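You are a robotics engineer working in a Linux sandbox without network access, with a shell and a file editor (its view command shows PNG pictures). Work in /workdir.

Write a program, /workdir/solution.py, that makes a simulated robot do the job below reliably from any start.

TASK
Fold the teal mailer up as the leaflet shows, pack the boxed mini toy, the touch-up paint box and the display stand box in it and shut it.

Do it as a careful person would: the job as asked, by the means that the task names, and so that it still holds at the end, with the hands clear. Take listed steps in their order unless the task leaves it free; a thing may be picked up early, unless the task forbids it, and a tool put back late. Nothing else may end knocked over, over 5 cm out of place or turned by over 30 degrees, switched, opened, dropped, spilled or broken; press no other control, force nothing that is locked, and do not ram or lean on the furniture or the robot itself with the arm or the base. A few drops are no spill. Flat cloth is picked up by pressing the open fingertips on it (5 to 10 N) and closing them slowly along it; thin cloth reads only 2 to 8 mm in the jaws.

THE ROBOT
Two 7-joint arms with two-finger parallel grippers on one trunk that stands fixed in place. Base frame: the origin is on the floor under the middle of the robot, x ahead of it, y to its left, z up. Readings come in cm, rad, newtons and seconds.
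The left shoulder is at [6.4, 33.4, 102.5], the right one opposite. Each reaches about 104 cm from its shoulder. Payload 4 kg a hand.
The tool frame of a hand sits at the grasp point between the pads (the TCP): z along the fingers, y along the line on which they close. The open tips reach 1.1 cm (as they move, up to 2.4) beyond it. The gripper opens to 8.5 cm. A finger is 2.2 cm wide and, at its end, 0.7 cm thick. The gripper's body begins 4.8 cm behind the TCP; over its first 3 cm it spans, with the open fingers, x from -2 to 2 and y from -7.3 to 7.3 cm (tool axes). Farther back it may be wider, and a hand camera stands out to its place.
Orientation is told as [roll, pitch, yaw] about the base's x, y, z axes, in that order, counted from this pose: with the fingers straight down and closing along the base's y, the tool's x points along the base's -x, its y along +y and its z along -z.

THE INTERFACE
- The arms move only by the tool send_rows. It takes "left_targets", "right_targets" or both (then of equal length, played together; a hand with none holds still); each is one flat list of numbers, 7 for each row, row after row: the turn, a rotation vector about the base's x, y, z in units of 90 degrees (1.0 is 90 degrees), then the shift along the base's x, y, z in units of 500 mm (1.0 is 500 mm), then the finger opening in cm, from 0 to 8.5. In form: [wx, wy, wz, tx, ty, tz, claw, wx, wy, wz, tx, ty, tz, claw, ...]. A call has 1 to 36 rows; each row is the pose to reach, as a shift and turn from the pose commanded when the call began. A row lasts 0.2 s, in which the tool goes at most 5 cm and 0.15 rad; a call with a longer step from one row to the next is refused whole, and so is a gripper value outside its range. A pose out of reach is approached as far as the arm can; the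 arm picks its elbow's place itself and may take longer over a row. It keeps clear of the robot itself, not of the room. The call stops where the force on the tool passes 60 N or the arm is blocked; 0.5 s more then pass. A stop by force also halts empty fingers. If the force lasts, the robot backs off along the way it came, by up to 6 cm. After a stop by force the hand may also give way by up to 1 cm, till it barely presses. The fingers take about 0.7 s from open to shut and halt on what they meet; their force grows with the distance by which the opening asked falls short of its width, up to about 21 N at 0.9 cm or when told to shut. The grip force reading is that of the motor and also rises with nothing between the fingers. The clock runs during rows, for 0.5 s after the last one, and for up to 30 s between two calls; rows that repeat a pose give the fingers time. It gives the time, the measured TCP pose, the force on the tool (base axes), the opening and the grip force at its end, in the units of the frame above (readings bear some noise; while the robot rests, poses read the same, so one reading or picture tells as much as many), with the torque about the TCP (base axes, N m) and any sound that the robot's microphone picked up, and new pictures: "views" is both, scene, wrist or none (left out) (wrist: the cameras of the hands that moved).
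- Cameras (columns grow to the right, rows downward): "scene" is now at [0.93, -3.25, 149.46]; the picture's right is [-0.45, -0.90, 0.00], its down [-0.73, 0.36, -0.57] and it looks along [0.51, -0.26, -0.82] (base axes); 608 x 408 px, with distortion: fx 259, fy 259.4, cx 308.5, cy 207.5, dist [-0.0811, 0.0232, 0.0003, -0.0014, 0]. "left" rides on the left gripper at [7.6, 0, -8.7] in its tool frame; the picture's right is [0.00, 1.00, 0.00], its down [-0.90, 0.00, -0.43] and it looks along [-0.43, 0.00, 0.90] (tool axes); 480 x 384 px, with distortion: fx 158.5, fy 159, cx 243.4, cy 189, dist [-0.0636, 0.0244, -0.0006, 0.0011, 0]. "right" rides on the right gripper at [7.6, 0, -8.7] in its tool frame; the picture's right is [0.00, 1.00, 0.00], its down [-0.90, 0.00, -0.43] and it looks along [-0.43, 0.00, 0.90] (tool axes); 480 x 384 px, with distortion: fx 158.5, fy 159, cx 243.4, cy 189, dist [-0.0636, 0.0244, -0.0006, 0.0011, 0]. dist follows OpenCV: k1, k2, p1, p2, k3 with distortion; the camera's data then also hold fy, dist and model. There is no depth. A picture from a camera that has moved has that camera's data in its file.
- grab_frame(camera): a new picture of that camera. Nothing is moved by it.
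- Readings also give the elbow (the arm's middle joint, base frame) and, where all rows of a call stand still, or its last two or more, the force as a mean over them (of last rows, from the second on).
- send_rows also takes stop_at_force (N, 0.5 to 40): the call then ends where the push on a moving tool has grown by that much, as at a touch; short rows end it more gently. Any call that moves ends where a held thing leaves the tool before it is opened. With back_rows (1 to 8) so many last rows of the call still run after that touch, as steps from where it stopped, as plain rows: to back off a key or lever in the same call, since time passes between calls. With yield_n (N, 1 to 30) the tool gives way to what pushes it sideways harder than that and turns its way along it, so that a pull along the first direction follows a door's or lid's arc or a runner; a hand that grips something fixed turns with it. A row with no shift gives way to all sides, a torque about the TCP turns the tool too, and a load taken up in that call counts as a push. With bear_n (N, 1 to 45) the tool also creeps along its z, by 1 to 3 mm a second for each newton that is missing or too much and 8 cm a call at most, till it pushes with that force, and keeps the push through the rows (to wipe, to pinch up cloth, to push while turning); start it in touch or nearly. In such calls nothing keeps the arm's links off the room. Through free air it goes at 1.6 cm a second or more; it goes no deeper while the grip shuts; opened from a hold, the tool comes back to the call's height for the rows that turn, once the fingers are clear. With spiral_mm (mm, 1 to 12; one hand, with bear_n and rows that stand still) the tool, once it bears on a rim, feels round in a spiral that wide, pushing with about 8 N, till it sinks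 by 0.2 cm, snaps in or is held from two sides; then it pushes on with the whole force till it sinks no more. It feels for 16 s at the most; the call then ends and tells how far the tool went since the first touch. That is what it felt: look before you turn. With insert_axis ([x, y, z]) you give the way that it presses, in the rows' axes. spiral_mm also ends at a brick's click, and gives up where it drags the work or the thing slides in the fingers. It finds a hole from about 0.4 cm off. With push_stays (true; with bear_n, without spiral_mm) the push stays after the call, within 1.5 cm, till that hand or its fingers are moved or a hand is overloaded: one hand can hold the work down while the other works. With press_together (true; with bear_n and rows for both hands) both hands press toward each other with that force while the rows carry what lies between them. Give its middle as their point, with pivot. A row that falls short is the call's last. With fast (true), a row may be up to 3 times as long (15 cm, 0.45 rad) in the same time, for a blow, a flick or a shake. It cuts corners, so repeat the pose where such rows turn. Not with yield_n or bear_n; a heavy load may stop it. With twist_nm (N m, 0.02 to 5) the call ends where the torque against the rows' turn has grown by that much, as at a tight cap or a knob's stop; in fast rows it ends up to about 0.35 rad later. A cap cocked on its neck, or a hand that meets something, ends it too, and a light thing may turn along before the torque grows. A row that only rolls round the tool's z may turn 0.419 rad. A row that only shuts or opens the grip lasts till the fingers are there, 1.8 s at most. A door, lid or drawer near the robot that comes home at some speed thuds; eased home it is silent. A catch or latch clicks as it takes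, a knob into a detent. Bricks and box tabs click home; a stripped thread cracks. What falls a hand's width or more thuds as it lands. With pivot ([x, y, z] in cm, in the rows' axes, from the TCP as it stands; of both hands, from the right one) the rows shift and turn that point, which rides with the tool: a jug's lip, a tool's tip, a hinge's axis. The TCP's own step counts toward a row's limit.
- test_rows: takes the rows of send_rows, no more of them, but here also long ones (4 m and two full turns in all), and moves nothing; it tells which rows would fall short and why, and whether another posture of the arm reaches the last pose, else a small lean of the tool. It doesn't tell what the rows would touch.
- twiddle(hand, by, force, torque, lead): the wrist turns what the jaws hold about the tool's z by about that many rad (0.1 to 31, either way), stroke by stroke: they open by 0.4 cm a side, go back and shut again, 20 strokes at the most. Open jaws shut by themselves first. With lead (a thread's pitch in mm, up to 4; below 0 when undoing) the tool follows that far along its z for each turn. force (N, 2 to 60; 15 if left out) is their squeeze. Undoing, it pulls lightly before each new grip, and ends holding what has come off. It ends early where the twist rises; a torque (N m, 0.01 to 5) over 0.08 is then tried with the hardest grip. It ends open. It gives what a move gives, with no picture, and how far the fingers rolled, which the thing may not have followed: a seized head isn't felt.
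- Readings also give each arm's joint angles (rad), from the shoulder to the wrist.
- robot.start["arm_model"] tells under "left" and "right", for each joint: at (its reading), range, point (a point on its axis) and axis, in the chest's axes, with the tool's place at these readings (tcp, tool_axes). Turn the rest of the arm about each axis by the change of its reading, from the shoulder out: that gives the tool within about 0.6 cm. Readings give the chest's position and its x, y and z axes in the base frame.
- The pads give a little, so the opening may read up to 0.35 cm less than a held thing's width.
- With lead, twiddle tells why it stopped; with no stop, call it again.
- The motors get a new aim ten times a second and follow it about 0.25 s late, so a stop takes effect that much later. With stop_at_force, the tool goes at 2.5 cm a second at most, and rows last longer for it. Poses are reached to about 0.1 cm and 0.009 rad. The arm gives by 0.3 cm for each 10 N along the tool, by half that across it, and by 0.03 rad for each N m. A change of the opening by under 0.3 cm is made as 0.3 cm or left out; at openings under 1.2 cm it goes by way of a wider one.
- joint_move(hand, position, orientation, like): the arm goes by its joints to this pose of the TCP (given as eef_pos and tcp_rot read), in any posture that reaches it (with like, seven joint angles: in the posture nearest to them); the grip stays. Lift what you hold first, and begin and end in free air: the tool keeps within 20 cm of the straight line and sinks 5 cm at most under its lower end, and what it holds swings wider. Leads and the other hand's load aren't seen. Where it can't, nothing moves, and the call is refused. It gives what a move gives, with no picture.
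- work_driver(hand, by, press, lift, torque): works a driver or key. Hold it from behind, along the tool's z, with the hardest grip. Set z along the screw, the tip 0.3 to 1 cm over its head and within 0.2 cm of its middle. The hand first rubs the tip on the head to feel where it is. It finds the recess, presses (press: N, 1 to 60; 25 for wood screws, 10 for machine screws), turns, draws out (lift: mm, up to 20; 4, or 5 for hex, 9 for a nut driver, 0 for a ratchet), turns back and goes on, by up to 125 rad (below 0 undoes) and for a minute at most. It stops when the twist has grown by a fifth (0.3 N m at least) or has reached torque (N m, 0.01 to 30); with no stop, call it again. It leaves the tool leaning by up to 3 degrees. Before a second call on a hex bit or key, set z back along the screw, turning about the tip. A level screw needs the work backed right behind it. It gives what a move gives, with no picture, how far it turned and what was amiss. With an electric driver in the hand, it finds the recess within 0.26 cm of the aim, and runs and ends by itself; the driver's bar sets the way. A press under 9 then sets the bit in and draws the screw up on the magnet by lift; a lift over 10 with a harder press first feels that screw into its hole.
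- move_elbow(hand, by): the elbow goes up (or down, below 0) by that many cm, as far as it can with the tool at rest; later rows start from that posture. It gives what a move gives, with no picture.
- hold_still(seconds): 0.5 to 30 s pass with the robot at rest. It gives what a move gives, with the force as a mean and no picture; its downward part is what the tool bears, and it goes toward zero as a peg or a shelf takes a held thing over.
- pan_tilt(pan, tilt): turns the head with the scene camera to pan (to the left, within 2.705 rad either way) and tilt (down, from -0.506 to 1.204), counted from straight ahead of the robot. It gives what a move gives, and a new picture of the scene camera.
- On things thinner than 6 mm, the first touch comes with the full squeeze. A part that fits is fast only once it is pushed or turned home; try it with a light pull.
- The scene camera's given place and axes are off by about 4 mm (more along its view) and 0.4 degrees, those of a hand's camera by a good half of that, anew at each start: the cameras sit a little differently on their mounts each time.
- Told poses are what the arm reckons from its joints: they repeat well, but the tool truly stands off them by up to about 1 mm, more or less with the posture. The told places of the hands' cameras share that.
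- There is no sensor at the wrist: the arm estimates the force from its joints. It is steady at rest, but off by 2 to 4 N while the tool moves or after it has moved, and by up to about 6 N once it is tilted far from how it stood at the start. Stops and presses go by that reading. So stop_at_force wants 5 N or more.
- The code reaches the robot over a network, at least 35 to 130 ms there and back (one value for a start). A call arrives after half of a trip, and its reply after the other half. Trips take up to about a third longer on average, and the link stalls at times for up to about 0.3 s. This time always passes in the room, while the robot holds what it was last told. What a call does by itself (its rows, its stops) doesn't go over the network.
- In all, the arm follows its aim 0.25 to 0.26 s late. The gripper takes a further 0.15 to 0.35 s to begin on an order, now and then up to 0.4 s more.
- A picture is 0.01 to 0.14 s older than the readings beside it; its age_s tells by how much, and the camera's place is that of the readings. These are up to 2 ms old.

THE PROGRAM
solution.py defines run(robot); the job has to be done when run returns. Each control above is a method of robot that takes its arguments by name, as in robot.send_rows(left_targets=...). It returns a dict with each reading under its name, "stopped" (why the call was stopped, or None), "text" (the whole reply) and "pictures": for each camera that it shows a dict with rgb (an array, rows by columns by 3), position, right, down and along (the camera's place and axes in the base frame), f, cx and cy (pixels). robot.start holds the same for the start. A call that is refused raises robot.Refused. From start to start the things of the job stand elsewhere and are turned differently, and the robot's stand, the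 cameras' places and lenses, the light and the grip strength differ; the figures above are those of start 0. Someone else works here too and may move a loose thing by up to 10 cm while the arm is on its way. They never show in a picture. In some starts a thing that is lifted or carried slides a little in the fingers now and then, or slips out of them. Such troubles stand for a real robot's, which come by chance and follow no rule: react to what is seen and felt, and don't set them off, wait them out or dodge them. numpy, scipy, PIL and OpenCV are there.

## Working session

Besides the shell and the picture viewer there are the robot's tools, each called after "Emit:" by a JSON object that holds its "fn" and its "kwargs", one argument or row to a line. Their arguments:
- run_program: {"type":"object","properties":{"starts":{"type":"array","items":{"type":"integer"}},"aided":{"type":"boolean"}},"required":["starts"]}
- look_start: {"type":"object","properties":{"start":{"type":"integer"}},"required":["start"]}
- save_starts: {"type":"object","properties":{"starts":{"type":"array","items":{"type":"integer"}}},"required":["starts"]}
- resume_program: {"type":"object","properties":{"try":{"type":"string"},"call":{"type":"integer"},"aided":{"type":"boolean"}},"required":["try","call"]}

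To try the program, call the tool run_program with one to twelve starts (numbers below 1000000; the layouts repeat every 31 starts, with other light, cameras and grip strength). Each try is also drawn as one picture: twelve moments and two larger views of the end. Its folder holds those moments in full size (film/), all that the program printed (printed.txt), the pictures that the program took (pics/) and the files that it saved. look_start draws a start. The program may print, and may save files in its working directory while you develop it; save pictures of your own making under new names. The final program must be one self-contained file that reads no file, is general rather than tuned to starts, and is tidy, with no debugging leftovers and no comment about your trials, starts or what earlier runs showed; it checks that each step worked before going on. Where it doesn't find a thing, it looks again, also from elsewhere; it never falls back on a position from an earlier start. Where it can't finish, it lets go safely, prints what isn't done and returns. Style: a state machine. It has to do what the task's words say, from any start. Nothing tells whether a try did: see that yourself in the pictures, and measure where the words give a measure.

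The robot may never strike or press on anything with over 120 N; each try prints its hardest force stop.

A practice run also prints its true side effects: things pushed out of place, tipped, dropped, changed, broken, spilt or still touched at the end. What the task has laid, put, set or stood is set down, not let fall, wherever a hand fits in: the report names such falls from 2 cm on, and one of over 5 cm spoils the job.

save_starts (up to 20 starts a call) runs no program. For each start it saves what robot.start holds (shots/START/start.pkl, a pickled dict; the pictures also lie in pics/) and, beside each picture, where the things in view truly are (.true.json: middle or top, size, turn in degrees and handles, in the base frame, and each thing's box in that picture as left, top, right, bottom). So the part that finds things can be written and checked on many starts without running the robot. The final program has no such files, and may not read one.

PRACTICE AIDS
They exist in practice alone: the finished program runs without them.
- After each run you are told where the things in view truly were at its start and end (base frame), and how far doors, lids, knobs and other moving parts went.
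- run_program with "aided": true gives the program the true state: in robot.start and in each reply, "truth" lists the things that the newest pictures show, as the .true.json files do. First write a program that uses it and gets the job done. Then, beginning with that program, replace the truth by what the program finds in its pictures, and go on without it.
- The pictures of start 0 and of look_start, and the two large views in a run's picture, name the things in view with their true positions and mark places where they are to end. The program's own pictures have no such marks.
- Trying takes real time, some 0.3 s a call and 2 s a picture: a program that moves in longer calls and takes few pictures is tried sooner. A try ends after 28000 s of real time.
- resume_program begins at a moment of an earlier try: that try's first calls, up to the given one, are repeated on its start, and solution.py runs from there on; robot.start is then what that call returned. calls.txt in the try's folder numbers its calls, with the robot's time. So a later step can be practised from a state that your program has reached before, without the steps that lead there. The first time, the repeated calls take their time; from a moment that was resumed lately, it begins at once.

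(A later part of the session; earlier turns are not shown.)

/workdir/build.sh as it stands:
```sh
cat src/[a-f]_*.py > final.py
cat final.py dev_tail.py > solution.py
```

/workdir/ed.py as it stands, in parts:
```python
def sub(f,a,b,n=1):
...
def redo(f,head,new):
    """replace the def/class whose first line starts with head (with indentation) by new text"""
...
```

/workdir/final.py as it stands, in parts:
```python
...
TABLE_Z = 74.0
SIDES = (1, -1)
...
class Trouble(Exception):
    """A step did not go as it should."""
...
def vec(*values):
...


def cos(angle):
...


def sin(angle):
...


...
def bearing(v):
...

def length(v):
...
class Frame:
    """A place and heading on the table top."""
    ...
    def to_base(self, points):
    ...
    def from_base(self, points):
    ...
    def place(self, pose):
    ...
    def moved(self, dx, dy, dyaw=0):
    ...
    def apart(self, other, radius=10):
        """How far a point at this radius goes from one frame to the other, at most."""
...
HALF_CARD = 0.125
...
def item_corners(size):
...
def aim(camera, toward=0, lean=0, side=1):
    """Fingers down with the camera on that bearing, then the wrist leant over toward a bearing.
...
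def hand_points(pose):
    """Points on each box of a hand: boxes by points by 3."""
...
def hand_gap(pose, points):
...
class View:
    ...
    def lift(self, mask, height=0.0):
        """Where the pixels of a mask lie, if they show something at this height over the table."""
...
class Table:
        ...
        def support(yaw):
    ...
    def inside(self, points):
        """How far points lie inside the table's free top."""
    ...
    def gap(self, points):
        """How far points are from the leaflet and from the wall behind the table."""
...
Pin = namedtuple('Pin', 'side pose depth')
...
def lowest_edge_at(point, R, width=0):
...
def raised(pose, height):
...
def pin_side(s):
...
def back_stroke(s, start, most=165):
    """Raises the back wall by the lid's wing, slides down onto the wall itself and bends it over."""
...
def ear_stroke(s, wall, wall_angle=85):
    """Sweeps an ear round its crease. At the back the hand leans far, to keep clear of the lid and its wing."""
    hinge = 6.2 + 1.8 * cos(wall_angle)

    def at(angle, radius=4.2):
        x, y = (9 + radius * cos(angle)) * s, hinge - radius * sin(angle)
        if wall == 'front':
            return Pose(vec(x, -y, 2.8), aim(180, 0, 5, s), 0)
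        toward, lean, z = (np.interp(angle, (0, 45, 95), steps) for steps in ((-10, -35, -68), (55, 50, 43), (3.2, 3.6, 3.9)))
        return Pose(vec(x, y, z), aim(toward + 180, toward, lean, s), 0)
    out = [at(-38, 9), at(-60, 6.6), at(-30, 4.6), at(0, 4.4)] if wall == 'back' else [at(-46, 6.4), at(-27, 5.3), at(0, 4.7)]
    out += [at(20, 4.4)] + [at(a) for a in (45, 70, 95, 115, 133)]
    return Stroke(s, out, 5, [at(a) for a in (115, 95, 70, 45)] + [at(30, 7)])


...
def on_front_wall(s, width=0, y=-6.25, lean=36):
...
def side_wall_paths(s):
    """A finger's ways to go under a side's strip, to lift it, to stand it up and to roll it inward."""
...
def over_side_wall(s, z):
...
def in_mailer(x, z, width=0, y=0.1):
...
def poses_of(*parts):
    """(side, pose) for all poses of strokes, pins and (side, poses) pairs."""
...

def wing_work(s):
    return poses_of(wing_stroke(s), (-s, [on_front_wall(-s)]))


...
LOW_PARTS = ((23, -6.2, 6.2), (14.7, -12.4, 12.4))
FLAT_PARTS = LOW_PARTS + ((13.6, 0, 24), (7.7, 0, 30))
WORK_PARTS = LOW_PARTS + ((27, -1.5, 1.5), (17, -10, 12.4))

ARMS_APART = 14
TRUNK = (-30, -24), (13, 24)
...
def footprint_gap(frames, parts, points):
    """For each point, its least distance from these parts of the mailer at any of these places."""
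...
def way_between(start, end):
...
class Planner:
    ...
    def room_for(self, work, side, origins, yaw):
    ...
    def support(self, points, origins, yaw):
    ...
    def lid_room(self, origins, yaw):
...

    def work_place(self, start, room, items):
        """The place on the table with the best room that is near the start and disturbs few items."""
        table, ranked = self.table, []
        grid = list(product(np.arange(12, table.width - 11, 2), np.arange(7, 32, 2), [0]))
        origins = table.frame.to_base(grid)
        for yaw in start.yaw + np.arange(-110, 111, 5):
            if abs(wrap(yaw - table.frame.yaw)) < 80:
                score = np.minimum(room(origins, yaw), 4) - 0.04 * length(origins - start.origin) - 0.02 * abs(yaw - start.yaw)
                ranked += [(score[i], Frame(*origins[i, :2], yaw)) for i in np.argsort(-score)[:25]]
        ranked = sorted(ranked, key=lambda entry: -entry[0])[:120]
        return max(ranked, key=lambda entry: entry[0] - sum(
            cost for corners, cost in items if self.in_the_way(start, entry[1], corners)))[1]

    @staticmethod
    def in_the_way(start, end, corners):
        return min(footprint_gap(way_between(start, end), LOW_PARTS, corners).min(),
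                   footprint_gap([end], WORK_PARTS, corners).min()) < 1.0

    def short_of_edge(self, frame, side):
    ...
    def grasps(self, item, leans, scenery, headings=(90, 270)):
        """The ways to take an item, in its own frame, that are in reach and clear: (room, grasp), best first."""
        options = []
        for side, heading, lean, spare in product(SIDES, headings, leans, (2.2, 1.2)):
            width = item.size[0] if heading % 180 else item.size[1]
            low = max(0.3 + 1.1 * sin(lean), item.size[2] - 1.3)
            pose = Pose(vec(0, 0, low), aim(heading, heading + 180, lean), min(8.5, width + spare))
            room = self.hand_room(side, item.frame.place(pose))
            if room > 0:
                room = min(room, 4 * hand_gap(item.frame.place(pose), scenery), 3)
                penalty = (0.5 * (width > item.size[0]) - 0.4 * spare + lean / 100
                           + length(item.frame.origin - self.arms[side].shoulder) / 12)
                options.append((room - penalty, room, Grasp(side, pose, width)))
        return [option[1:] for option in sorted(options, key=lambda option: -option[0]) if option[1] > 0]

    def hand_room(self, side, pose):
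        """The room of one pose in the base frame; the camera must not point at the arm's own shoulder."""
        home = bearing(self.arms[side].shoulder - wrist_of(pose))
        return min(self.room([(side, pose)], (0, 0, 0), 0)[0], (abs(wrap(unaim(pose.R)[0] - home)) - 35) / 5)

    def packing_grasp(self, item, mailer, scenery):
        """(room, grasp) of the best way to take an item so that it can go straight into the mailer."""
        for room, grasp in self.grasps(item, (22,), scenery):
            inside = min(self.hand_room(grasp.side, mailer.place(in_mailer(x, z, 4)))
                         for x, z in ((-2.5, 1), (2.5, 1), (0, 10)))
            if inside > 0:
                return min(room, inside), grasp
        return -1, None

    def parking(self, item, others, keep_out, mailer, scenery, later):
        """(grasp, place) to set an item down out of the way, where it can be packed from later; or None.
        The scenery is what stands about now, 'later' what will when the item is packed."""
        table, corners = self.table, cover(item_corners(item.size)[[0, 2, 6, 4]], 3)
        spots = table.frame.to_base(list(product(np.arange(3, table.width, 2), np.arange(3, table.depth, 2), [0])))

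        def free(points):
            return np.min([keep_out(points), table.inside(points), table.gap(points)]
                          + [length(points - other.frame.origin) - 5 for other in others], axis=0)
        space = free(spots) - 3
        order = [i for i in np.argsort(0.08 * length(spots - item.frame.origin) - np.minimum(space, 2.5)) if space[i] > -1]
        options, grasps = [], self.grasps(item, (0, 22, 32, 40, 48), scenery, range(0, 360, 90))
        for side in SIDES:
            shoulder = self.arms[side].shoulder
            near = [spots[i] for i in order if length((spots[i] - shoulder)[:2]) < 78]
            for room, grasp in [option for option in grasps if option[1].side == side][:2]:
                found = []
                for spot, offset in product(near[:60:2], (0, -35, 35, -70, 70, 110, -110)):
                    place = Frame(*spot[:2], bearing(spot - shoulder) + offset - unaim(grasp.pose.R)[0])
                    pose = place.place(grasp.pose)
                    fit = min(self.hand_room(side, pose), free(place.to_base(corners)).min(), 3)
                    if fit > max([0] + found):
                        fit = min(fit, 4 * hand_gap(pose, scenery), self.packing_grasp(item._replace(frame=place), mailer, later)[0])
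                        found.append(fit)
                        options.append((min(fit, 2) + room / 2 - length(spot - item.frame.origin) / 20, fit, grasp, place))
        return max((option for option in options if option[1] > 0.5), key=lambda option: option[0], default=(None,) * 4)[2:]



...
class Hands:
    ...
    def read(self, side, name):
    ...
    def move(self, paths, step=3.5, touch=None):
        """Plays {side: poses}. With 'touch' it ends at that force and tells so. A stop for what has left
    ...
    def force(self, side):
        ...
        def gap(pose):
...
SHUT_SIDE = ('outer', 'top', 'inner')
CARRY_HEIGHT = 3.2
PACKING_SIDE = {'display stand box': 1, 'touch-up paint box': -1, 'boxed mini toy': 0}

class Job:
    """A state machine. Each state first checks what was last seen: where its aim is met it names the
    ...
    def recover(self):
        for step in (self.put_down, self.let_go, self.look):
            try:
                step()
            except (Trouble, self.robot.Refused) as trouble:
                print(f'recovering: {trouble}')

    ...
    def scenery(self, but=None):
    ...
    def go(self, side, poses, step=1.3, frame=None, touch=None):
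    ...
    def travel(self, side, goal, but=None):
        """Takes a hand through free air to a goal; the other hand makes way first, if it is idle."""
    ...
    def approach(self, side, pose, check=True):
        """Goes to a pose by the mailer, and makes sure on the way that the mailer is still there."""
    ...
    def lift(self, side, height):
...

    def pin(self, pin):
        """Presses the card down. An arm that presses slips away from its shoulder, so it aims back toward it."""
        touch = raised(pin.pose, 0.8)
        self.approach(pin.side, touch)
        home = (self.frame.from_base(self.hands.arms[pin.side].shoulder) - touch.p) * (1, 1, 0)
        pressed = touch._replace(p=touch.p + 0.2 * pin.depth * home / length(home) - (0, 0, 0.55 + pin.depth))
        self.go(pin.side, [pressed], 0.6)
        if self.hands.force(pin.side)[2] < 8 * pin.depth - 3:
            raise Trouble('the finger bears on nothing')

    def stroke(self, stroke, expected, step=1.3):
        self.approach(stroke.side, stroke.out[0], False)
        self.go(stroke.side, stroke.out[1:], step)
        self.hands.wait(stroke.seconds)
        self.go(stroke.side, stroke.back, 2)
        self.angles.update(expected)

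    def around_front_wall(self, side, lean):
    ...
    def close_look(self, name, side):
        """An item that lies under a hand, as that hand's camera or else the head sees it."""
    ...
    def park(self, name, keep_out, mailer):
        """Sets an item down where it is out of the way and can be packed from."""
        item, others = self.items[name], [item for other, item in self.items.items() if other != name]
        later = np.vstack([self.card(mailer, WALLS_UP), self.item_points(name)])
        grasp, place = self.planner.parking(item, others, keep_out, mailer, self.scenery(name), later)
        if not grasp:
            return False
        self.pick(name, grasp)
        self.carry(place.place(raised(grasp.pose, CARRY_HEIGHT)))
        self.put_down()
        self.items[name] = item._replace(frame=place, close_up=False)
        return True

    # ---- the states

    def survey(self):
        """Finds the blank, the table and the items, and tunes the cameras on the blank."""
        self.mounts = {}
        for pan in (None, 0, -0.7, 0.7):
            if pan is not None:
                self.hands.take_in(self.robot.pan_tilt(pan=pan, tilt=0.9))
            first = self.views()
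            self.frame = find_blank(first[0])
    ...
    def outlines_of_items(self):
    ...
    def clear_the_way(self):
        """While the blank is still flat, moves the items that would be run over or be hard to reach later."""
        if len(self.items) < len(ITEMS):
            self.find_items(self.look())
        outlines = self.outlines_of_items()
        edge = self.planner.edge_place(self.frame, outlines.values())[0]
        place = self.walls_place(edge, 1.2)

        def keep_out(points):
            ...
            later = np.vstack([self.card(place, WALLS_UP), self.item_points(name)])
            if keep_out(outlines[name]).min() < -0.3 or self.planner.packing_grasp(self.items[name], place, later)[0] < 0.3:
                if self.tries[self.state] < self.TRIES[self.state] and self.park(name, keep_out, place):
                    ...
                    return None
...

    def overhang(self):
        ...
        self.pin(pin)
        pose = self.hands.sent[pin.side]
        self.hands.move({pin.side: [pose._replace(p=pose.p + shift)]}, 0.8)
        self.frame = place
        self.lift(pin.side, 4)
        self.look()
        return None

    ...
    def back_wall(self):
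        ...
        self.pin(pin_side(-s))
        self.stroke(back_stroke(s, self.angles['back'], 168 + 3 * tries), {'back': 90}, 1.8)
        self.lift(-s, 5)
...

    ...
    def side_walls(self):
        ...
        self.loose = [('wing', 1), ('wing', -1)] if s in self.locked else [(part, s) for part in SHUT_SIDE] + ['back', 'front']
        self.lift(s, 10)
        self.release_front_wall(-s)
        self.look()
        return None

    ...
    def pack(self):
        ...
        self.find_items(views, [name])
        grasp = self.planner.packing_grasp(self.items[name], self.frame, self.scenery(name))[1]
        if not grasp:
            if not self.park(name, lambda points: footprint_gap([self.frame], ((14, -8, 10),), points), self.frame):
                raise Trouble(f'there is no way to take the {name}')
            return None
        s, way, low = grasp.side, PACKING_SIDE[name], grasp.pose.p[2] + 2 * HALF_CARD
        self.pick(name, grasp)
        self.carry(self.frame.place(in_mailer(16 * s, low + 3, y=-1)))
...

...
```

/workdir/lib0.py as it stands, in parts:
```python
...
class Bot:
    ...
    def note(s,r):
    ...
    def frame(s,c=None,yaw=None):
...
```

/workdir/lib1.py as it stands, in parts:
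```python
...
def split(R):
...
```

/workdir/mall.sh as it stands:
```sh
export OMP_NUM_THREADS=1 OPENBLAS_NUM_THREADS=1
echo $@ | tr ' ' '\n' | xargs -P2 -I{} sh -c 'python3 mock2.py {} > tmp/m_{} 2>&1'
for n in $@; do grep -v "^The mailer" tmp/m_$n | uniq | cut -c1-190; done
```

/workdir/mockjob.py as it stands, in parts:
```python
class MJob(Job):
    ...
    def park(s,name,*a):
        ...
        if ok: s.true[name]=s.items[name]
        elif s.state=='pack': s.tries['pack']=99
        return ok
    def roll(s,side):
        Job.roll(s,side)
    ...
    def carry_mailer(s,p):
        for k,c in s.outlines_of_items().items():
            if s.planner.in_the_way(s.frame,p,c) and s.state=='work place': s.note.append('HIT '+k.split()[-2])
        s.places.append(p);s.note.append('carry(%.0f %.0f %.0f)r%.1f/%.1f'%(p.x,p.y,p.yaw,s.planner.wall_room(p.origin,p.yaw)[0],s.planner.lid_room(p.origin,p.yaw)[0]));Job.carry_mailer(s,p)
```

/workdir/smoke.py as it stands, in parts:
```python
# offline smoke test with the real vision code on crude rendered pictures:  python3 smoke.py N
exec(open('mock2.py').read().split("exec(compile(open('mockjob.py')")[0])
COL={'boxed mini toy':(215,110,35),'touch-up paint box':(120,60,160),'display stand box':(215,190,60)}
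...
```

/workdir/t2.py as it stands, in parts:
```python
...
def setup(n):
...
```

```bash
cd /workdir && cat > t6.py <<'E'
exec(open('t2.py').read().split("if __name__=='__main__':\n    j,P")[0])
def ear_work(s): return poses_of(ear_stroke(s,'back'),ear_stroke(s,'front'),pin_side(-s))
def roll_work(s): return poses_of((s,sum(side_wall_paths(s),[])+[over_side_wall(s,8)]),(-s,[on_front_wall(-s)]))
def pack_work(s): return poses_of((s,[in_mailer(x,z,4) for x,z in ((-2.5,1),(2.5,1),(0,10))]))
import sys
j,P=setup(int(sys.argv[1]));t=P.table;O=t.frame.to_base(list(product(np.arange(8,60,2),np.arange(5,36,2),[0])))
print('table',t.frame.origin,t.frame.yaw,t.width,t.depth,'blank',j.frame.origin,j.frame.yaw,{k:v.frame.origin[:2] for k,v in j.items.items()})
base=list(product((-9.3,9.3),(-6.2,6.2)))
for work,rest in ((back_work,lambda s:[(-19.8*s,0)]),(ear_work,lambda s:[(-19.8*s,0)]),(roll_work,lambda s:[(-19.8*s,0)] if s<0 else []),(pack_work,lambda s:[])):
  for s in SIDES:
    o=[]
    for yaw in range(-140,41,15):
        r=np.min([P.room_for(work,s,O,yaw),2*P.support(base+rest(s),O,yaw)-3],axis=0);o.append('%d:%.0f'%(yaw,r.max()))
    print(work.__name__,s,*o)
E
OMP_NUM_THREADS=1 python3 t6.py 19; cat lay.py | head -30
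```

```text
table [23.3 15.2 74. ] 0.0 65.34106929945206 58.86210018579033 blank [51.7 31.3 74. ] -16.0 {'boxed mini toy': array([38.9, 53.4]), 'touch-up paint box': array([79. , 39.9]), 'display stand box': array([82.3, 63.3])}
back_work 1 -140:6 -125:4 -110:3 -95:5 -80:3 -65:-4 -50:-12 -35:-19 -20:-19 -5:-22 10:-24 25:-23 40:-23
back_work -1 -140:-2 -125:1 -110:4 -95:3 -80:0 -65:-1 -50:1 -35:1 -20:-4 -5:-8 10:-13 25:-13 40:-14
ear_work 1 -140:-2 -125:1 -110:3 -95:4 -80:7 -65:3 -50:-4 -35:-13 -20:-14 -5:-20 10:-24 25:-27 40:-29
ear_work -1 -140:-2 -125:-5 -110:-7 -95:-9 -80:-9 -65:-8 -50:-4 -35:-7 -20:-11 -5:-11 10:-10 25:-14 40:-16
roll_work 1 -140:-2 -125:1 -110:3 -95:5 -80:7 -65:7 -50:-0 -35:-9 -20:-12 -5:-15 10:-22 25:-28 40:-32
roll_work -1 -140:-2 -125:-5 -110:-8 -95:-8 -80:-8 -65:-5 -50:-1 -35:-5 -20:-10 -5:-8 10:-8 25:-13 40:-12
pack_work 1 -140:-2 -125:-1 -110:1 -95:3 -80:6 -65:7 -50:8 -35:9 -20:9 -5:10 10:8 25:5 40:3
pack_work -1 -140:18 -125:19 -110:20 -95:19 -80:19 -65:20 -50:20 -35:20 -20:20 -5:21 10:21 25:21 40:20
import sys
exec(open('mock2.py').read().split("if __name__")[0])
def draw(j,S=3.2,title=''):
    im=np.full((int(105*S),int(150*S),3),255,np.uint8)
    px=lambda p:np.round(np.c_[(65-np.atleast_2d(p)[:,1]),(112-np.atleast_2d(p)[:,0])]*S).astype(np.int32)
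    t=j.table;cv2.fillPoly(im,[px(t.frame.to_base([(0,0,0),(t.width,0,0),(t.width,t.depth,0),(0,t.depth,0)]))],(235,215,170))
    cv2.fillConvexPoly(im,cv2.convexHull(px(t.leaflet)),(170,170,170))
    for o in mailer_outlines(j.first[1],{}): cv2.fillConvexPoly(im,cv2.convexHull(px(o)),(60,170,170))
    for fr,c in[(getattr(j,'edge',None),(0,0,255))]+[(p,(200,0,0)) for p in j.places]:
        if fr:
            for k,o in zip(PANELS,mailer_outlines(fr,{})):
                if k=='base' or k[0] in('outer','inner') or (c[2] and k in('front','lid','flap')): cv2.polylines(im,[px(o)],True,c,1)
    for (k,c) in zip(ITEMS,[(255,100,0),(150,0,200),(220,200,0)]):
        cv2.fillConvexPoly(im,cv2.convexHull(px(j.first[0][k].frame.to_base(item_corners(ITEMS[k])))),c)
        cv2.polylines(im,[cv2.convexHull(px(j.true[k].frame.to_base(item_corners(ITEMS[k]))))],True,c,2)
    for s in SIDES:
        c=px(j.hands.arms[s].shoulder)[0];cv2.circle(im,tuple(map(int,c)),int(72*S),(200,200,255),1)
    cv2.putText(im,title,(5,22),0,.8,(0,0,0),2);cv2.rectangle(im,(0,0),im.shape[1::-1],(0,0,0));return im
if __name__=='__main__':
    from dev import sheet
    ims=[]
    for n in range(31):
        r=Robot(n);j=r.job=MJob(r);j.hands=MHands(r);j.look=lambda:0;j.survey();ims.append(draw(j,2.2,str(n)))
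    sheet(ims,'tmp/a.png',6)
```

View /workdir/shots/19/pics/000_scene.png

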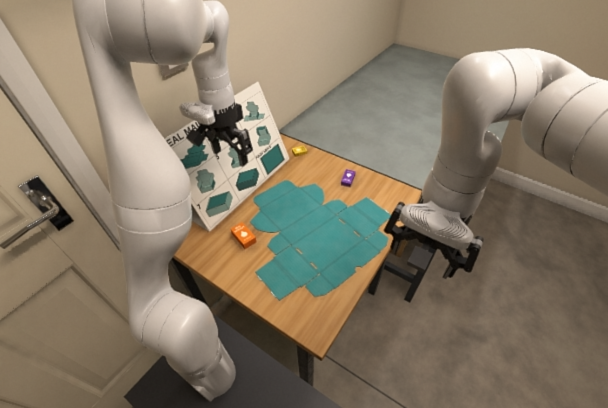

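```bash
cd /workdir && cat ed.py && python3 - <<'E'
from ed import *
sub('c',"""        toward, lean, z = (np.interp(angle, (0, 45, 95), steps) for steps in ((-10, -35, -68), (55, 50, 43), (3.2, 3.6, 3.9)))
""","""        toward, lean, z = (np.interp(angle, (0, 45, 95), steps) for steps in (
            (-10, -35, -68), (55, 50 + inward, 43 + inward), (3.2, 3.6, 3.9)))
""")
sub('c',"""    hinge = 6.2 + 1.8 * cos(wall_angle)
""","""    hinge, inward = 6.2 + 1.8 * cos(wall_angle), np.interp(wall_angle, (88, 96), (0, 4.5))
""")
sub('f',"""back_stroke(s, self.angles['back'], 168 + 3 * tries)""","""back_stroke(s, self.angles['back'], BACK_BENDS[min(tries, 4) - 1])""")
sub('f',"""CARRY_HEIGHT = 3.2
""","""BACK_BENDS = (171, 166, 172, 176)
CARRY_HEIGHT = 3.2
""")
sub('c',"""def wing_work(s):""","""def pack_work(s):
    return poses_of((s, [in_mailer(x, z, 4) for x, z in ((-2.5, 1), (2.5, 1), (0, 10))]))


def wing_work(s):""")
redo('d','    def packing_grasp(','''    def packing_grasps(self, item, scenery):
        """The ways to take an item so that it can go straight into the mailer: (room, grasp), best first."""
        return self.grasps(item, (22,), scenery)

    def packing_room(self, item, scenery):
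        return max([-1] + [room for room, _ in self.packing_grasps(item, scenery)])

    def fetching(self, item, obstacles):
        """The fingertip on an item's top, in the item's frame, and the shift that draws it toward the nearer shoulder."""
        side = min(SIDES, key=lambda s: length(item.frame.origin - self.arms[s].shoulder))
        home = bearing(item.frame.from_base(self.arms[side].shoulder))
        poses = [lowest_edge_at((0, 0, item.size[2] - 2 * HALF_CARD), aim(home + 180, home, lean)) for lean in (30, 42, 55)]
        pose = max(poses, key=lambda pose: min(self.hand_room(side, item.frame.place(pose)), 2))

        def worth(drag):
            points = item.frame.moved(*drag[:2]).to_base(item_corners(item.size)[::2])
            free = min(length(points[:, None, :2] - obstacles[:, :2]).min() - 2, self.table.inside(points).min(),
                       self.table.gap(points).min())
            return 4 * min(free, 1.5) + drag @ (cos(home), sin(home), 0)
        drags = [far * vec(cos(home + off), sin(home + off), 0) for far in (3, 6) for off in range(-60, 61, 20)]
        return Pin(side, pose, 0.5), item.frame.R @ max(drags, key=worth)
''')
sub('d',"""    def parking(self, item, others, keep_out, mailer, scenery, later):""","""    def parking(self, item, others, keep_out, scenery, later):""")
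sub('d',"""self.packing_grasp(item._replace(frame=place), mailer, later)[0])""","""self.packing_room(item._replace(frame=place), later))""")
sub('f',"""self.planner.parking(item, others, keep_out, mailer, self.scenery(name), later)""","""self.planner.parking(item, others, keep_out, self.scenery(name), later)""")
sub('f',"""self.planner.packing_grasp(self.items[name], place, later)[0] < 0.3""","""self.planner.packing_room(self.items[name], later) < 0.3""")
sub('f',"""        grasp = self.planner.packing_grasp(self.items[name], self.frame, self.scenery(name))[1]
        if not grasp:
            if not self.park(name, lambda points: footprint_gap([self.frame], ((14, -8, 10),), points), self.frame):
                raise Trouble(f'there is no way to take the {name}')
            return None
        s, way, low = grasp.side, PACKING_SIDE[name], grasp.pose.p[2] + 2 * HALF_CARD
""","""        grasps = [grasp for _, grasp in self.planner.packing_grasps(self.items[name], self.scenery(name))]
        usable = [g for g in grasps if self.planner.room_for(pack_work, g.side, self.frame.origin, self.frame.yaw)[0] > 0]
        if usable:
            self.set_in(name, usable[0])
        elif grasps:
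            self.carry_mailer(self.planner.packing_place(self.frame, grasps[0].side, self.outlines_of_items().values()))
        elif not self.park(name, lambda points: footprint_gap([self.frame], BOX_PARTS, points), self.frame):
            self.fetch(name)
        return None

    def set_in(self, name, grasp):
        s, way, low = grasp.side, PACKING_SIDE[name], grasp.pose.p[2] + 2 * HALF_CARD
""")
sub('f',"""        self.lift(s, 10)
        return None

    def lid_place""","""        self.lift(s, 10)

    def lid_place""")
sub('f',"""    # ---- the states
""","""    def fetch(self, name):
        \"\"\"Draws an item that lies too far off to be grasped nearer, with the fingertips on its top.\"\"\"
        item = self.items[name]
        pin = self.planner.fetching(item, self.scenery(name))[0]
        self.travel(pin.side, item.frame.place(raised(pin.pose, 4)), but=name)
        seen = self.close_look(name, pin.side)
        self.items[name] = seen._replace(close_up=False)
        if seen.frame.apart(item.frame, 0) > 2.5:
            raise Trouble(f'the {name} is not where it seemed to be')
        pin, shift = self.planner.fetching(seen, self.scenery(name))
        self.go(pin.side, [raised(pin.pose, 3), raised(pin.pose, 0.8)], frame=seen.frame)
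        self.press(pin, seen.frame)
        self.drag(pin.side, shift)
        del self.items[name]

    # ---- the states
""")
redo('f','    def pin(','''    def pin(self, pin):
        self.approach(pin.side, raised(pin.pose, 0.8))
        self.press(pin, self.frame)

    def press(self, pin, frame):
        """An arm that presses down slips away from its shoulder, so it aims back toward it."""
        home = (frame.from_base(self.hands.arms[pin.side].shoulder) - pin.pose.p) * (1, 1, 0)
        aimed = pin.pose.p + 0.2 * pin.depth * home / length(home) + (0, 0, 2 * HALF_CARD - pin.depth)
        self.go(pin.side, [pin.pose._replace(p=aimed)], 0.6, frame)
        if self.hands.force(pin.side)[2] < 8 * pin.depth - 3:
            raise Trouble('the finger bears on nothing')

    def drag(self, side, shift):
        pose = self.hands.sent[side]
        self.hands.move({side: [pose._replace(p=pose.p + shift)]}, 0.8)
        self.lift(side, pose.p[2] - TABLE_Z + 4)
''')
sub('f',"""        pose = self.hands.sent[pin.side]
        self.hands.move({pin.side: [pose._replace(p=pose.p + shift)]}, 0.8)
        self.frame = place
        self.lift(pin.side, 4)
""","""        self.drag(pin.side, shift)
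        self.frame = place
""")
sub('d',"""ARMS_APART = 14""","""BOX_PARTS = ((14, -8, 10),)

ARMS_APART = 14""")
sub('d',"""WORK_PARTS = LOW_PARTS + ((27, -1.5, 1.5), (17, -10, 12.4))

""","""WORK_PARTS = LOW_PARTS + ((27, -1.5, 1.5), (17, -10, 12.4))
""")
sub('d',"""    def work_place(self, start, room, items):""","""    def packing_place(self, start, side, items):
        \"\"\"A place for the box where this hand can reach into it, and where there is room to shut it if that can be.\"\"\"
        def room(origins, yaw):
            return np.minimum(self.room_for(pack_work, side, origins, yaw), self.lid_room(origins, yaw) + 2)
        return self.work_place(start, room, [(corners, 6) for corners in items], BOX_PARTS, BOX_PARTS)

    def work_place(self, start, room, items, moving=LOW_PARTS, working=WORK_PARTS):""")
sub('d',"""        return max(ranked, key=lambda entry: entry[0] - sum(
            cost for corners, cost in items if self.in_the_way(start, entry[1], corners)))[1]

    @staticmethod
    def in_the_way(start, end, corners):
        return min(footprint_gap(way_between(start, end), LOW_PARTS, corners).min(),
                   footprint_gap([end], WORK_PARTS, corners).min()) < 1.0
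""","""
        def upset(place):
            return sum(cost for corners, cost in items if 1 > min(
                footprint_gap(way_between(start, place), moving, corners).min(), footprint_gap([place], working, corners).min()))
        return max(ranked, key=lambda entry: entry[0] - upset(entry[1]))[1]
""")
s=open('mockjob.py').read()
s=s.replace("if s.planner.in_the_way(s.frame,p,c) and s.state=='work place'","if footprint_gap(way_between(s.frame,p),LOW_PARTS if not s.locked else BOX_PARTS,c).min()<0")
s=s.replace("        elif s.state=='pack': s.tries['pack']=99\n","")
s=s.replace("    def roll(s,side):","""    def fetch(s,name):
        global find_item,fit_top
        fit_top=lambda v,f:f
        find_item=lambda *a,**k:s.true[name]
        it=s.true[name];pin,sh=s.planner.fetching(it,s.scenery(name));s.picking=name;Job.fetch(s,name);s.picking=None
        s.true[name]=it._replace(frame=Frame(*(it.frame.origin+.8*sh)[:2],it.frame.yaw));s.note.append('fetch %s %s r%.1f'%(name.split()[-2],sh[:2].round(),s.planner.hand_room(pin.side,it.frame.place(pin.pose))))
    def roll(s,side):""")
open('mockjob.py','w').write(s)
E
sh build.sh; time sh mall.sh 0 5 12 13
```

```text
def sub(f,a,b,n=1):
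    f=f if '/' in f or f.endswith('.py') else {'a':'src/a_geom.py','b':'src/b_vision.py','c':'src/c_moves.py','d':'src/d_plan.py','e':'src/e_hands.py','f':'src/f_job.py'}[f]
    s=open(f).read();assert a in s,(f,a);open(f,'w').write(s.replace(a,b,n))
def redo(f,head,new):
    """replace the def/class whose first line starts with head (with indentation) by new text"""
    f={'a':'src/a_geom.py','b':'src/b_vision.py','c':'src/c_moves.py','d':'src/d_plan.py','e':'src/e_hands.py','f':'src/f_job.py'}.get(f,f)
    L=open(f).read().split('\n');I=[i for i,l in enumerate(L) if l.startswith(head)];assert len(I)==1,(head,I)
    i=I[0];ind=len(head)-len(head.lstrip());j=i+1
    while j<len(L) and (not L[j].strip() or len(L[j])-len(L[j].lstrip())>ind): j+=1
    while not L[j-1].strip(): j-=1
    if not new.strip():
        while j<len(L) and not L[j].strip(): j+=1
    L[i:j]=new.strip('\n').split('\n') if new.strip() else [];open(f,'w').write('\n'.join(L))
0 calls 271 rows 2919 cpu 47s park mini park paint NOPARK stand edge(55 -32 -29)r7.1 carry(52 -17 -74)r3.7/1.4 Ur Ul NOPARK stand* fetch stand [-3.  5.] r3.3 park stand*
      r scenery flap>hold_front_wall>approach>travel -0.0; wings>hold_front_wall>approach>travel -0.0 +2
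5 calls 245 rows 2468 cpu 35s NOPARK stand edge(45 -20 -84)r1.3 carry(54 -11 -79)r3.8/4.3 NOPARK stand* fetch stand [-5.  3.] r3.1 park stand*
      r scenery flap>hold_front_wall>approach>travel -0.0; wings>hold_front_wall>approach>travel -0.0 +2
12 calls 258 rows 2843 cpu 41s park stand Ur edge(33 -52 -80)r1.9 carry(42 -37 -85)r2.2/2.2 Ur Ul carry(48 -33 -85)r-2.4/2.7
      hands work_place>bring_in_reach>carry_mailer>hold_front_wall>appro 0.4 
      l j7 ears>stroke -0.1 
      l scenery flap>hold_front_wall>approach>travel -0.0; flap>stand_by>travel -0.0 
      r j5 overhang>pin>approach>travel>make_way -0.0 
      r leaflet clear_the_way>park>put_down -1.2; clear_the_way>stand_by>travel -0.4 +1
      r scenery wings>hold_front_wall>approach>travel -0.0; wings>stand_by>travel -0.0 
13 calls 254 rows 2474 cpu 38s park paint NOPARK stand edge(53 -12 -44)r5.2 carry(55 -5 -74)r3.8/1.3 NOPARK stand* fetch stand [-4.  4.] r5.5 park stand*
      r scenery wings>hold_front_wall>approach>travel -0.0; flap>hold_front_wall>approach>travel -0.0 +2
real	1m26.212s
user	2m41.644s
sys	0m0.473s
```

```bash
cd /workdir && python3 - <<'E'
from ed import *
sub('d',"""room = min(room, 4 * hand_gap(item.frame.place(pose), scenery), 3)""","""room = min(room, 4 * self.clearance(item.frame.place(pose), scenery), 3)""")
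sub('d',"""fit = min(fit, 4 * hand_gap(pose, scenery), """,'''fit = min(fit, 4 * self.clearance(pose, scenery), ''')
sub('d',"""    def hand_room(self, side, pose):""","""    def clearance(self, pose, scenery):
        return min(hand_gap(pose, scenery), self.table.gap(hand_points(pose)).min())

    def hand_room(self, side, pose):""")
E
cat mock2.py; sh build.sh
```

```text
# offline kinematic run of the job with ideal vision/physics:  python3 mock2.py 0 1 2 ...
import sys,pickle,json,time,glob,numpy as np
np.set_printoptions(suppress=True,linewidth=200,precision=1)
for f in sorted(glob.glob('src/[a-f]_*.py')): exec(compile(open(f).read(),f,'exec'))
def start(n):
    st=pickle.load(open(f'shots/{n}/start.pkl','rb'));T={}
    for c in['scene','left','right']:
        for t in json.load(open(f'shots/{n}/pics/000_{c}.true.json'))['things']: T[t['name']]=t
    return st,T
quiet=print
class Robot:
    class Refused(Exception): pass
    def __init__(s,n):
        s.start,s.T=start(n);s.s=dict(s.start,text='');s.arm={h:Arm(s.start,h) for h in HAND.values()};s.n=0;s.rows=0;s.warn={}
        s.cmd={h:(vec(s.start[h+'_eef_pos']),tool_axes(s.start[h+'_tcp_rot'])) for h in s.arm}
    def hand(s,h):
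        p,R=s.cmd[h];w=min(8.5,s.s[h+'_gripper_width']);return Pose(p+R[:,2]*tip_length(w),R,w)
    def tell(s,kind,val):
        import traceback
        who='>'.join(x.name for x in traceback.extract_stack()[:-2] if x.name not in('run','<module>','go','move','main','grip') and x.filename!='mockjob.py')[:60]
        k=(who,kind);s.warn[k]=min(s.warn.get(k,99),val)
    def send_rows(s,**k):
        s.n+=1;c0=dict(s.cmd);rows={h:vec(k[h+'_targets']).reshape(-1,7) for h in s.arm if h+'_targets' in k}
        import traceback
        free=any(x.name in('travel','make_way') for x in traceback.extract_stack());job=s.job
        sc=job.scenery(getattr(job,'picking',None)) if free and job.frame else None
        for h,r in rows.items():
            d=np.diff(np.vstack([np.zeros(7),r]),axis=0)
            if length(d[:,3:6]).max()*50>5: s.tell('STEP',0)
        for i in range(len(next(iter(rows.values())))):
            s.rows+=1
            for h,r in rows.items():
                p,R=c0[h];x=r[i];s.cmd[h]=p+x[3:6]*50,Rotation.from_rotvec(x[:3]*np.pi/2).as_matrix()@R;s.s[h+'_gripper_width']=x[6]
                q,e=s.arm[h].inverse(s.hand(h),s.s[h+'_joint angles']);s.s[h+'_joint angles']=q
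                s.s[h+'_eef_pos']=s.cmd[h][0];s.s[h+'_tcp_rot']=Rotation.from_matrix(s.cmd[h][1]@READING_AXES).as_euler('xyz')
                if e>6e-3: s.tell(h[0]+' ik',-e*30)
                for j in(0,2,4,6):
                    if abs(q[j])>3.03: s.tell(h[0]+f' j{j+1}',3.05-abs(q[j]))
                if job.table:
                    g=job.table.gap(hand_points(s.hand(h))).min()
                    if g<.5: s.tell(h[0]+' leaflet',g)
                    g=job.table.gap(s.arm[h].links(q)).min()-5.5
                    if g<.5: s.tell(h[0]+' arm-leaflet',g)
                if sc is not None:
                    g=hand_gap(s.hand(h),sc)
                    if g<.15: s.tell(h[0]+' scenery',g)
            l,r=s.hand('left'),s.hand('right');a,b=(s.arm[h].links(s.s[h+'_joint angles']) for h in('left','right'))
            g=min(hand_gap(l,hand_points(r).reshape(-1,3)),hand_gap(l,b)-5.5,hand_gap(r,a)-5.5,length(a[:,None]-b).min()-11)
            if g<1: s.tell('hands',g)
        return dict(s.s)
    def __getattr__(s,n): return lambda **k: dict(s.s)
class MHands(Hands):
    def unwind(s,side,pose):
        h=HAND[side];s.robot.job.note.append('U'+h[0]);s.readings[h+'_joint angles']=s.robot.s[h+'_joint angles']=s.arms[side].inverse(s.robot.hand(h),s.arms[side].inverse(s.robot.hand(h),EASY_POSTURE)[0])[0]
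    def force(s,side): return vec(0,0,20)
    def grip(s,side,w):
        Hands.grip(s,side,w);return w+.9 if w>1 else .3+.4*(s.sent[side].p[2]<76.5)
    def read(s,side,name):
        return 2 if name=='gripper_force' else Hands.read(s,side,name)
    def clasp(s,side,w):
        s.grip(side,w-.1);return True
exec(compile(open('mockjob.py').read(),'mockjob.py','exec'))
def main(n):
    r=Robot(n);j=r.job=MJob(r);j.hands=MHands(r);t0=time.time();j.note=[]
    j.run();print(n,f'calls {r.n} rows {r.rows} cpu {time.time()-t0:.0f}s',*j.note)
    for kind in sorted({k[1] for k in r.warn}):
        w=sorted((v,k[0]) for k,v in r.warn.items() if k[1]==kind);print('     ',kind,'; '.join('%s %.1f'%(b,a) for a,b in w[:2]),f'+{len(w)-2}'*(len(w)>2))
    return j
if __name__=='__main__':
    for n in sys.argv[1:]: main(int(n))
```

```bash
cd /workdir && python3 - <<'E'
from ed import *
sub('f',"""        for step in (self.put_down, self.let_go, self.look):
""","""        for step in (self.put_down, self.let_go, self.look) if self.planner else ():
""")
E
python3 res.py - && cat smoke.py | head -40 && (time OMP_NUM_THREADS=1 python3 smoke.py 0) 2>&1 | tail -15
```

```text
# offline smoke test with the real vision code on crude rendered pictures:  python3 smoke.py N
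exec(open('mock2.py').read().split("exec(compile(open('mockjob.py')")[0])
COL={'boxed mini toy':(215,110,35),'touch-up paint box':(120,60,160),'display stand box':(215,190,60)}
def grab_frame(s,camera):
    j=s.job;pic=dict(s.start['pictures'][camera]);pic['dist']=[0]*5
    if camera!='scene':
        p,R=s.cmd[camera];pic.update(position=p+R@(7.6,0,-8.7),right=R@(0,1,0),down=R@(-.902,0,-.432),along=R@(-.432,0,.902))
    v=View(pic,[]);img=np.full(pic['rgb'].shape,110,np.uint8);t=s.table
    def draw(P,c):
        P=np.vstack([np.linspace(a,b,12) for a in P for b in P]);P=P[(P-v.position)@v.axes[2]>2]
        if len(P)>2: cv2.fillConvexPoly(img,cv2.convexHull((np.clip(v.project(P),-4000,4000)*16).astype(np.int32)),c,cv2.LINE_AA,4)
    draw(t.frame.to_base(box_corners((0,0,-2.5),(t.width,t.depth,0))),(200,148,86));draw(t.leaflet,(235,235,235))
    L=[(o,(30,140,150)) for o in mailer_outlines(*s.world())]+[(f.to_base(item_corners(ITEMS[k])),COL[k]) for k,f in s.items.items()]
    for o,c in sorted(L,key=lambda e:-length(e[0].mean(0)-v.position)): draw(o,c)
    pic['rgb']=img;return {'pictures':{camera:pic}}
Robot.grab_frame=grab_frame
class SJob(Job):
    def look(s):
        s.robot.now=s.frame if s.state!='survey' else s.robot.now[0],{**s.robot.now[1],**{k:v for k,v in s.angles.items()},'rocked':0};return Job.look(s)
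    def pick(s,name,grasp):
        s.picking=name;Job.pick(s,name,grasp);s.picking=None;s.held=name;del s.robot.items[name]
    def put_down(s,*a,**k):
        if s.carried:
            g=s.carried;side=g.side;p=s.hands.sent[side];s.robot.items[s.held]=Frame(*p.p[:2],unaim(p.R)[0]-unaim(g.pose.R)[0])
        return Job.put_down(s,*a,**k)
    def lock(s,side):
        Job.lock(s,side);return True
def main(n):
    r=Robot(n);j=r.job=SJob(r);j.hands=MHands(r);j.note=[];m=r.T['teal mailer'];r.now=Frame(*m['centre'][:2],m['yaw']),{}
    r.world=lambda:r.now;r.items={k:Frame(*r.T[k]['centre'][:2],r.T[k]['yaw']) for k in ITEMS}
    r.table=Table(View(r.start['pictures']['scene'],j.hands.solids()),r.now[0]);t0=time.time()
    j.run();print(n,f'calls {r.n} cpu {time.time()-t0:.0f}s',dict(j.tries))
for n in sys.argv[1:]: main(int(n))
Not done: pack, lid place, wings, flap, shut
0 calls 258 cpu 96s {'survey': 1, 'clear the way': 3, 'overhang': 2, 'back crease': 2, 'front wall': 2, 'work place': 2, 'back wall': 2, 'ears': 3, 'side walls': 3, 'pack': 16}

real	1m36.596s
user	1m35.940s
sys	0m1.511s
```

```bash
cd /workdir && python3 - <<'E'
s=open('smoke.py').read()
s=s.replace("    def lock(s,side):","""    def drag(s,side,shift):
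        if s.state=='pack':
            k=min(s.robot.items,key=lambda k:length(s.robot.items[k].origin-s.hands.sent[side].p));f=s.robot.items[k];s.robot.items[k]=Frame(*(f.origin+shift)[:2],f.yaw)
        Job.drag(s,side,shift)
    def lock(s,side):""")
open('smoke.py','w').write(s)
E
(OMP_NUM_THREADS=1 python3 smoke.py 0 & OMP_NUM_THREADS=1 python3 smoke.py 12; wait) 2>&1 | tail
```

```text
The mailer is folded, packed and shut.
12 calls 258 cpu 73s {'survey': 1, 'clear the way': 1, 'overhang': 2, 'back crease': 2, 'front wall': 2, 'work place': 2, 'back wall': 2, 'ears': 3, 'side walls': 3, 'pack': 7, 'lid place': 1, 'wings': 3, 'flap': 2, 'shut': 2}
pack: the touch-up paint box is not where it seemed to be
The mailer is folded, packed and shut.
0 calls 286 cpu 86s {'survey': 1, 'clear the way': 3, 'overhang': 2, 'back crease': 2, 'front wall': 2, 'work place': 2, 'back wall': 2, 'ears': 3, 'side walls': 3, 'pack': 7, 'lid place': 2, 'wings': 3, 'flap': 2, 'shut': 2}
```

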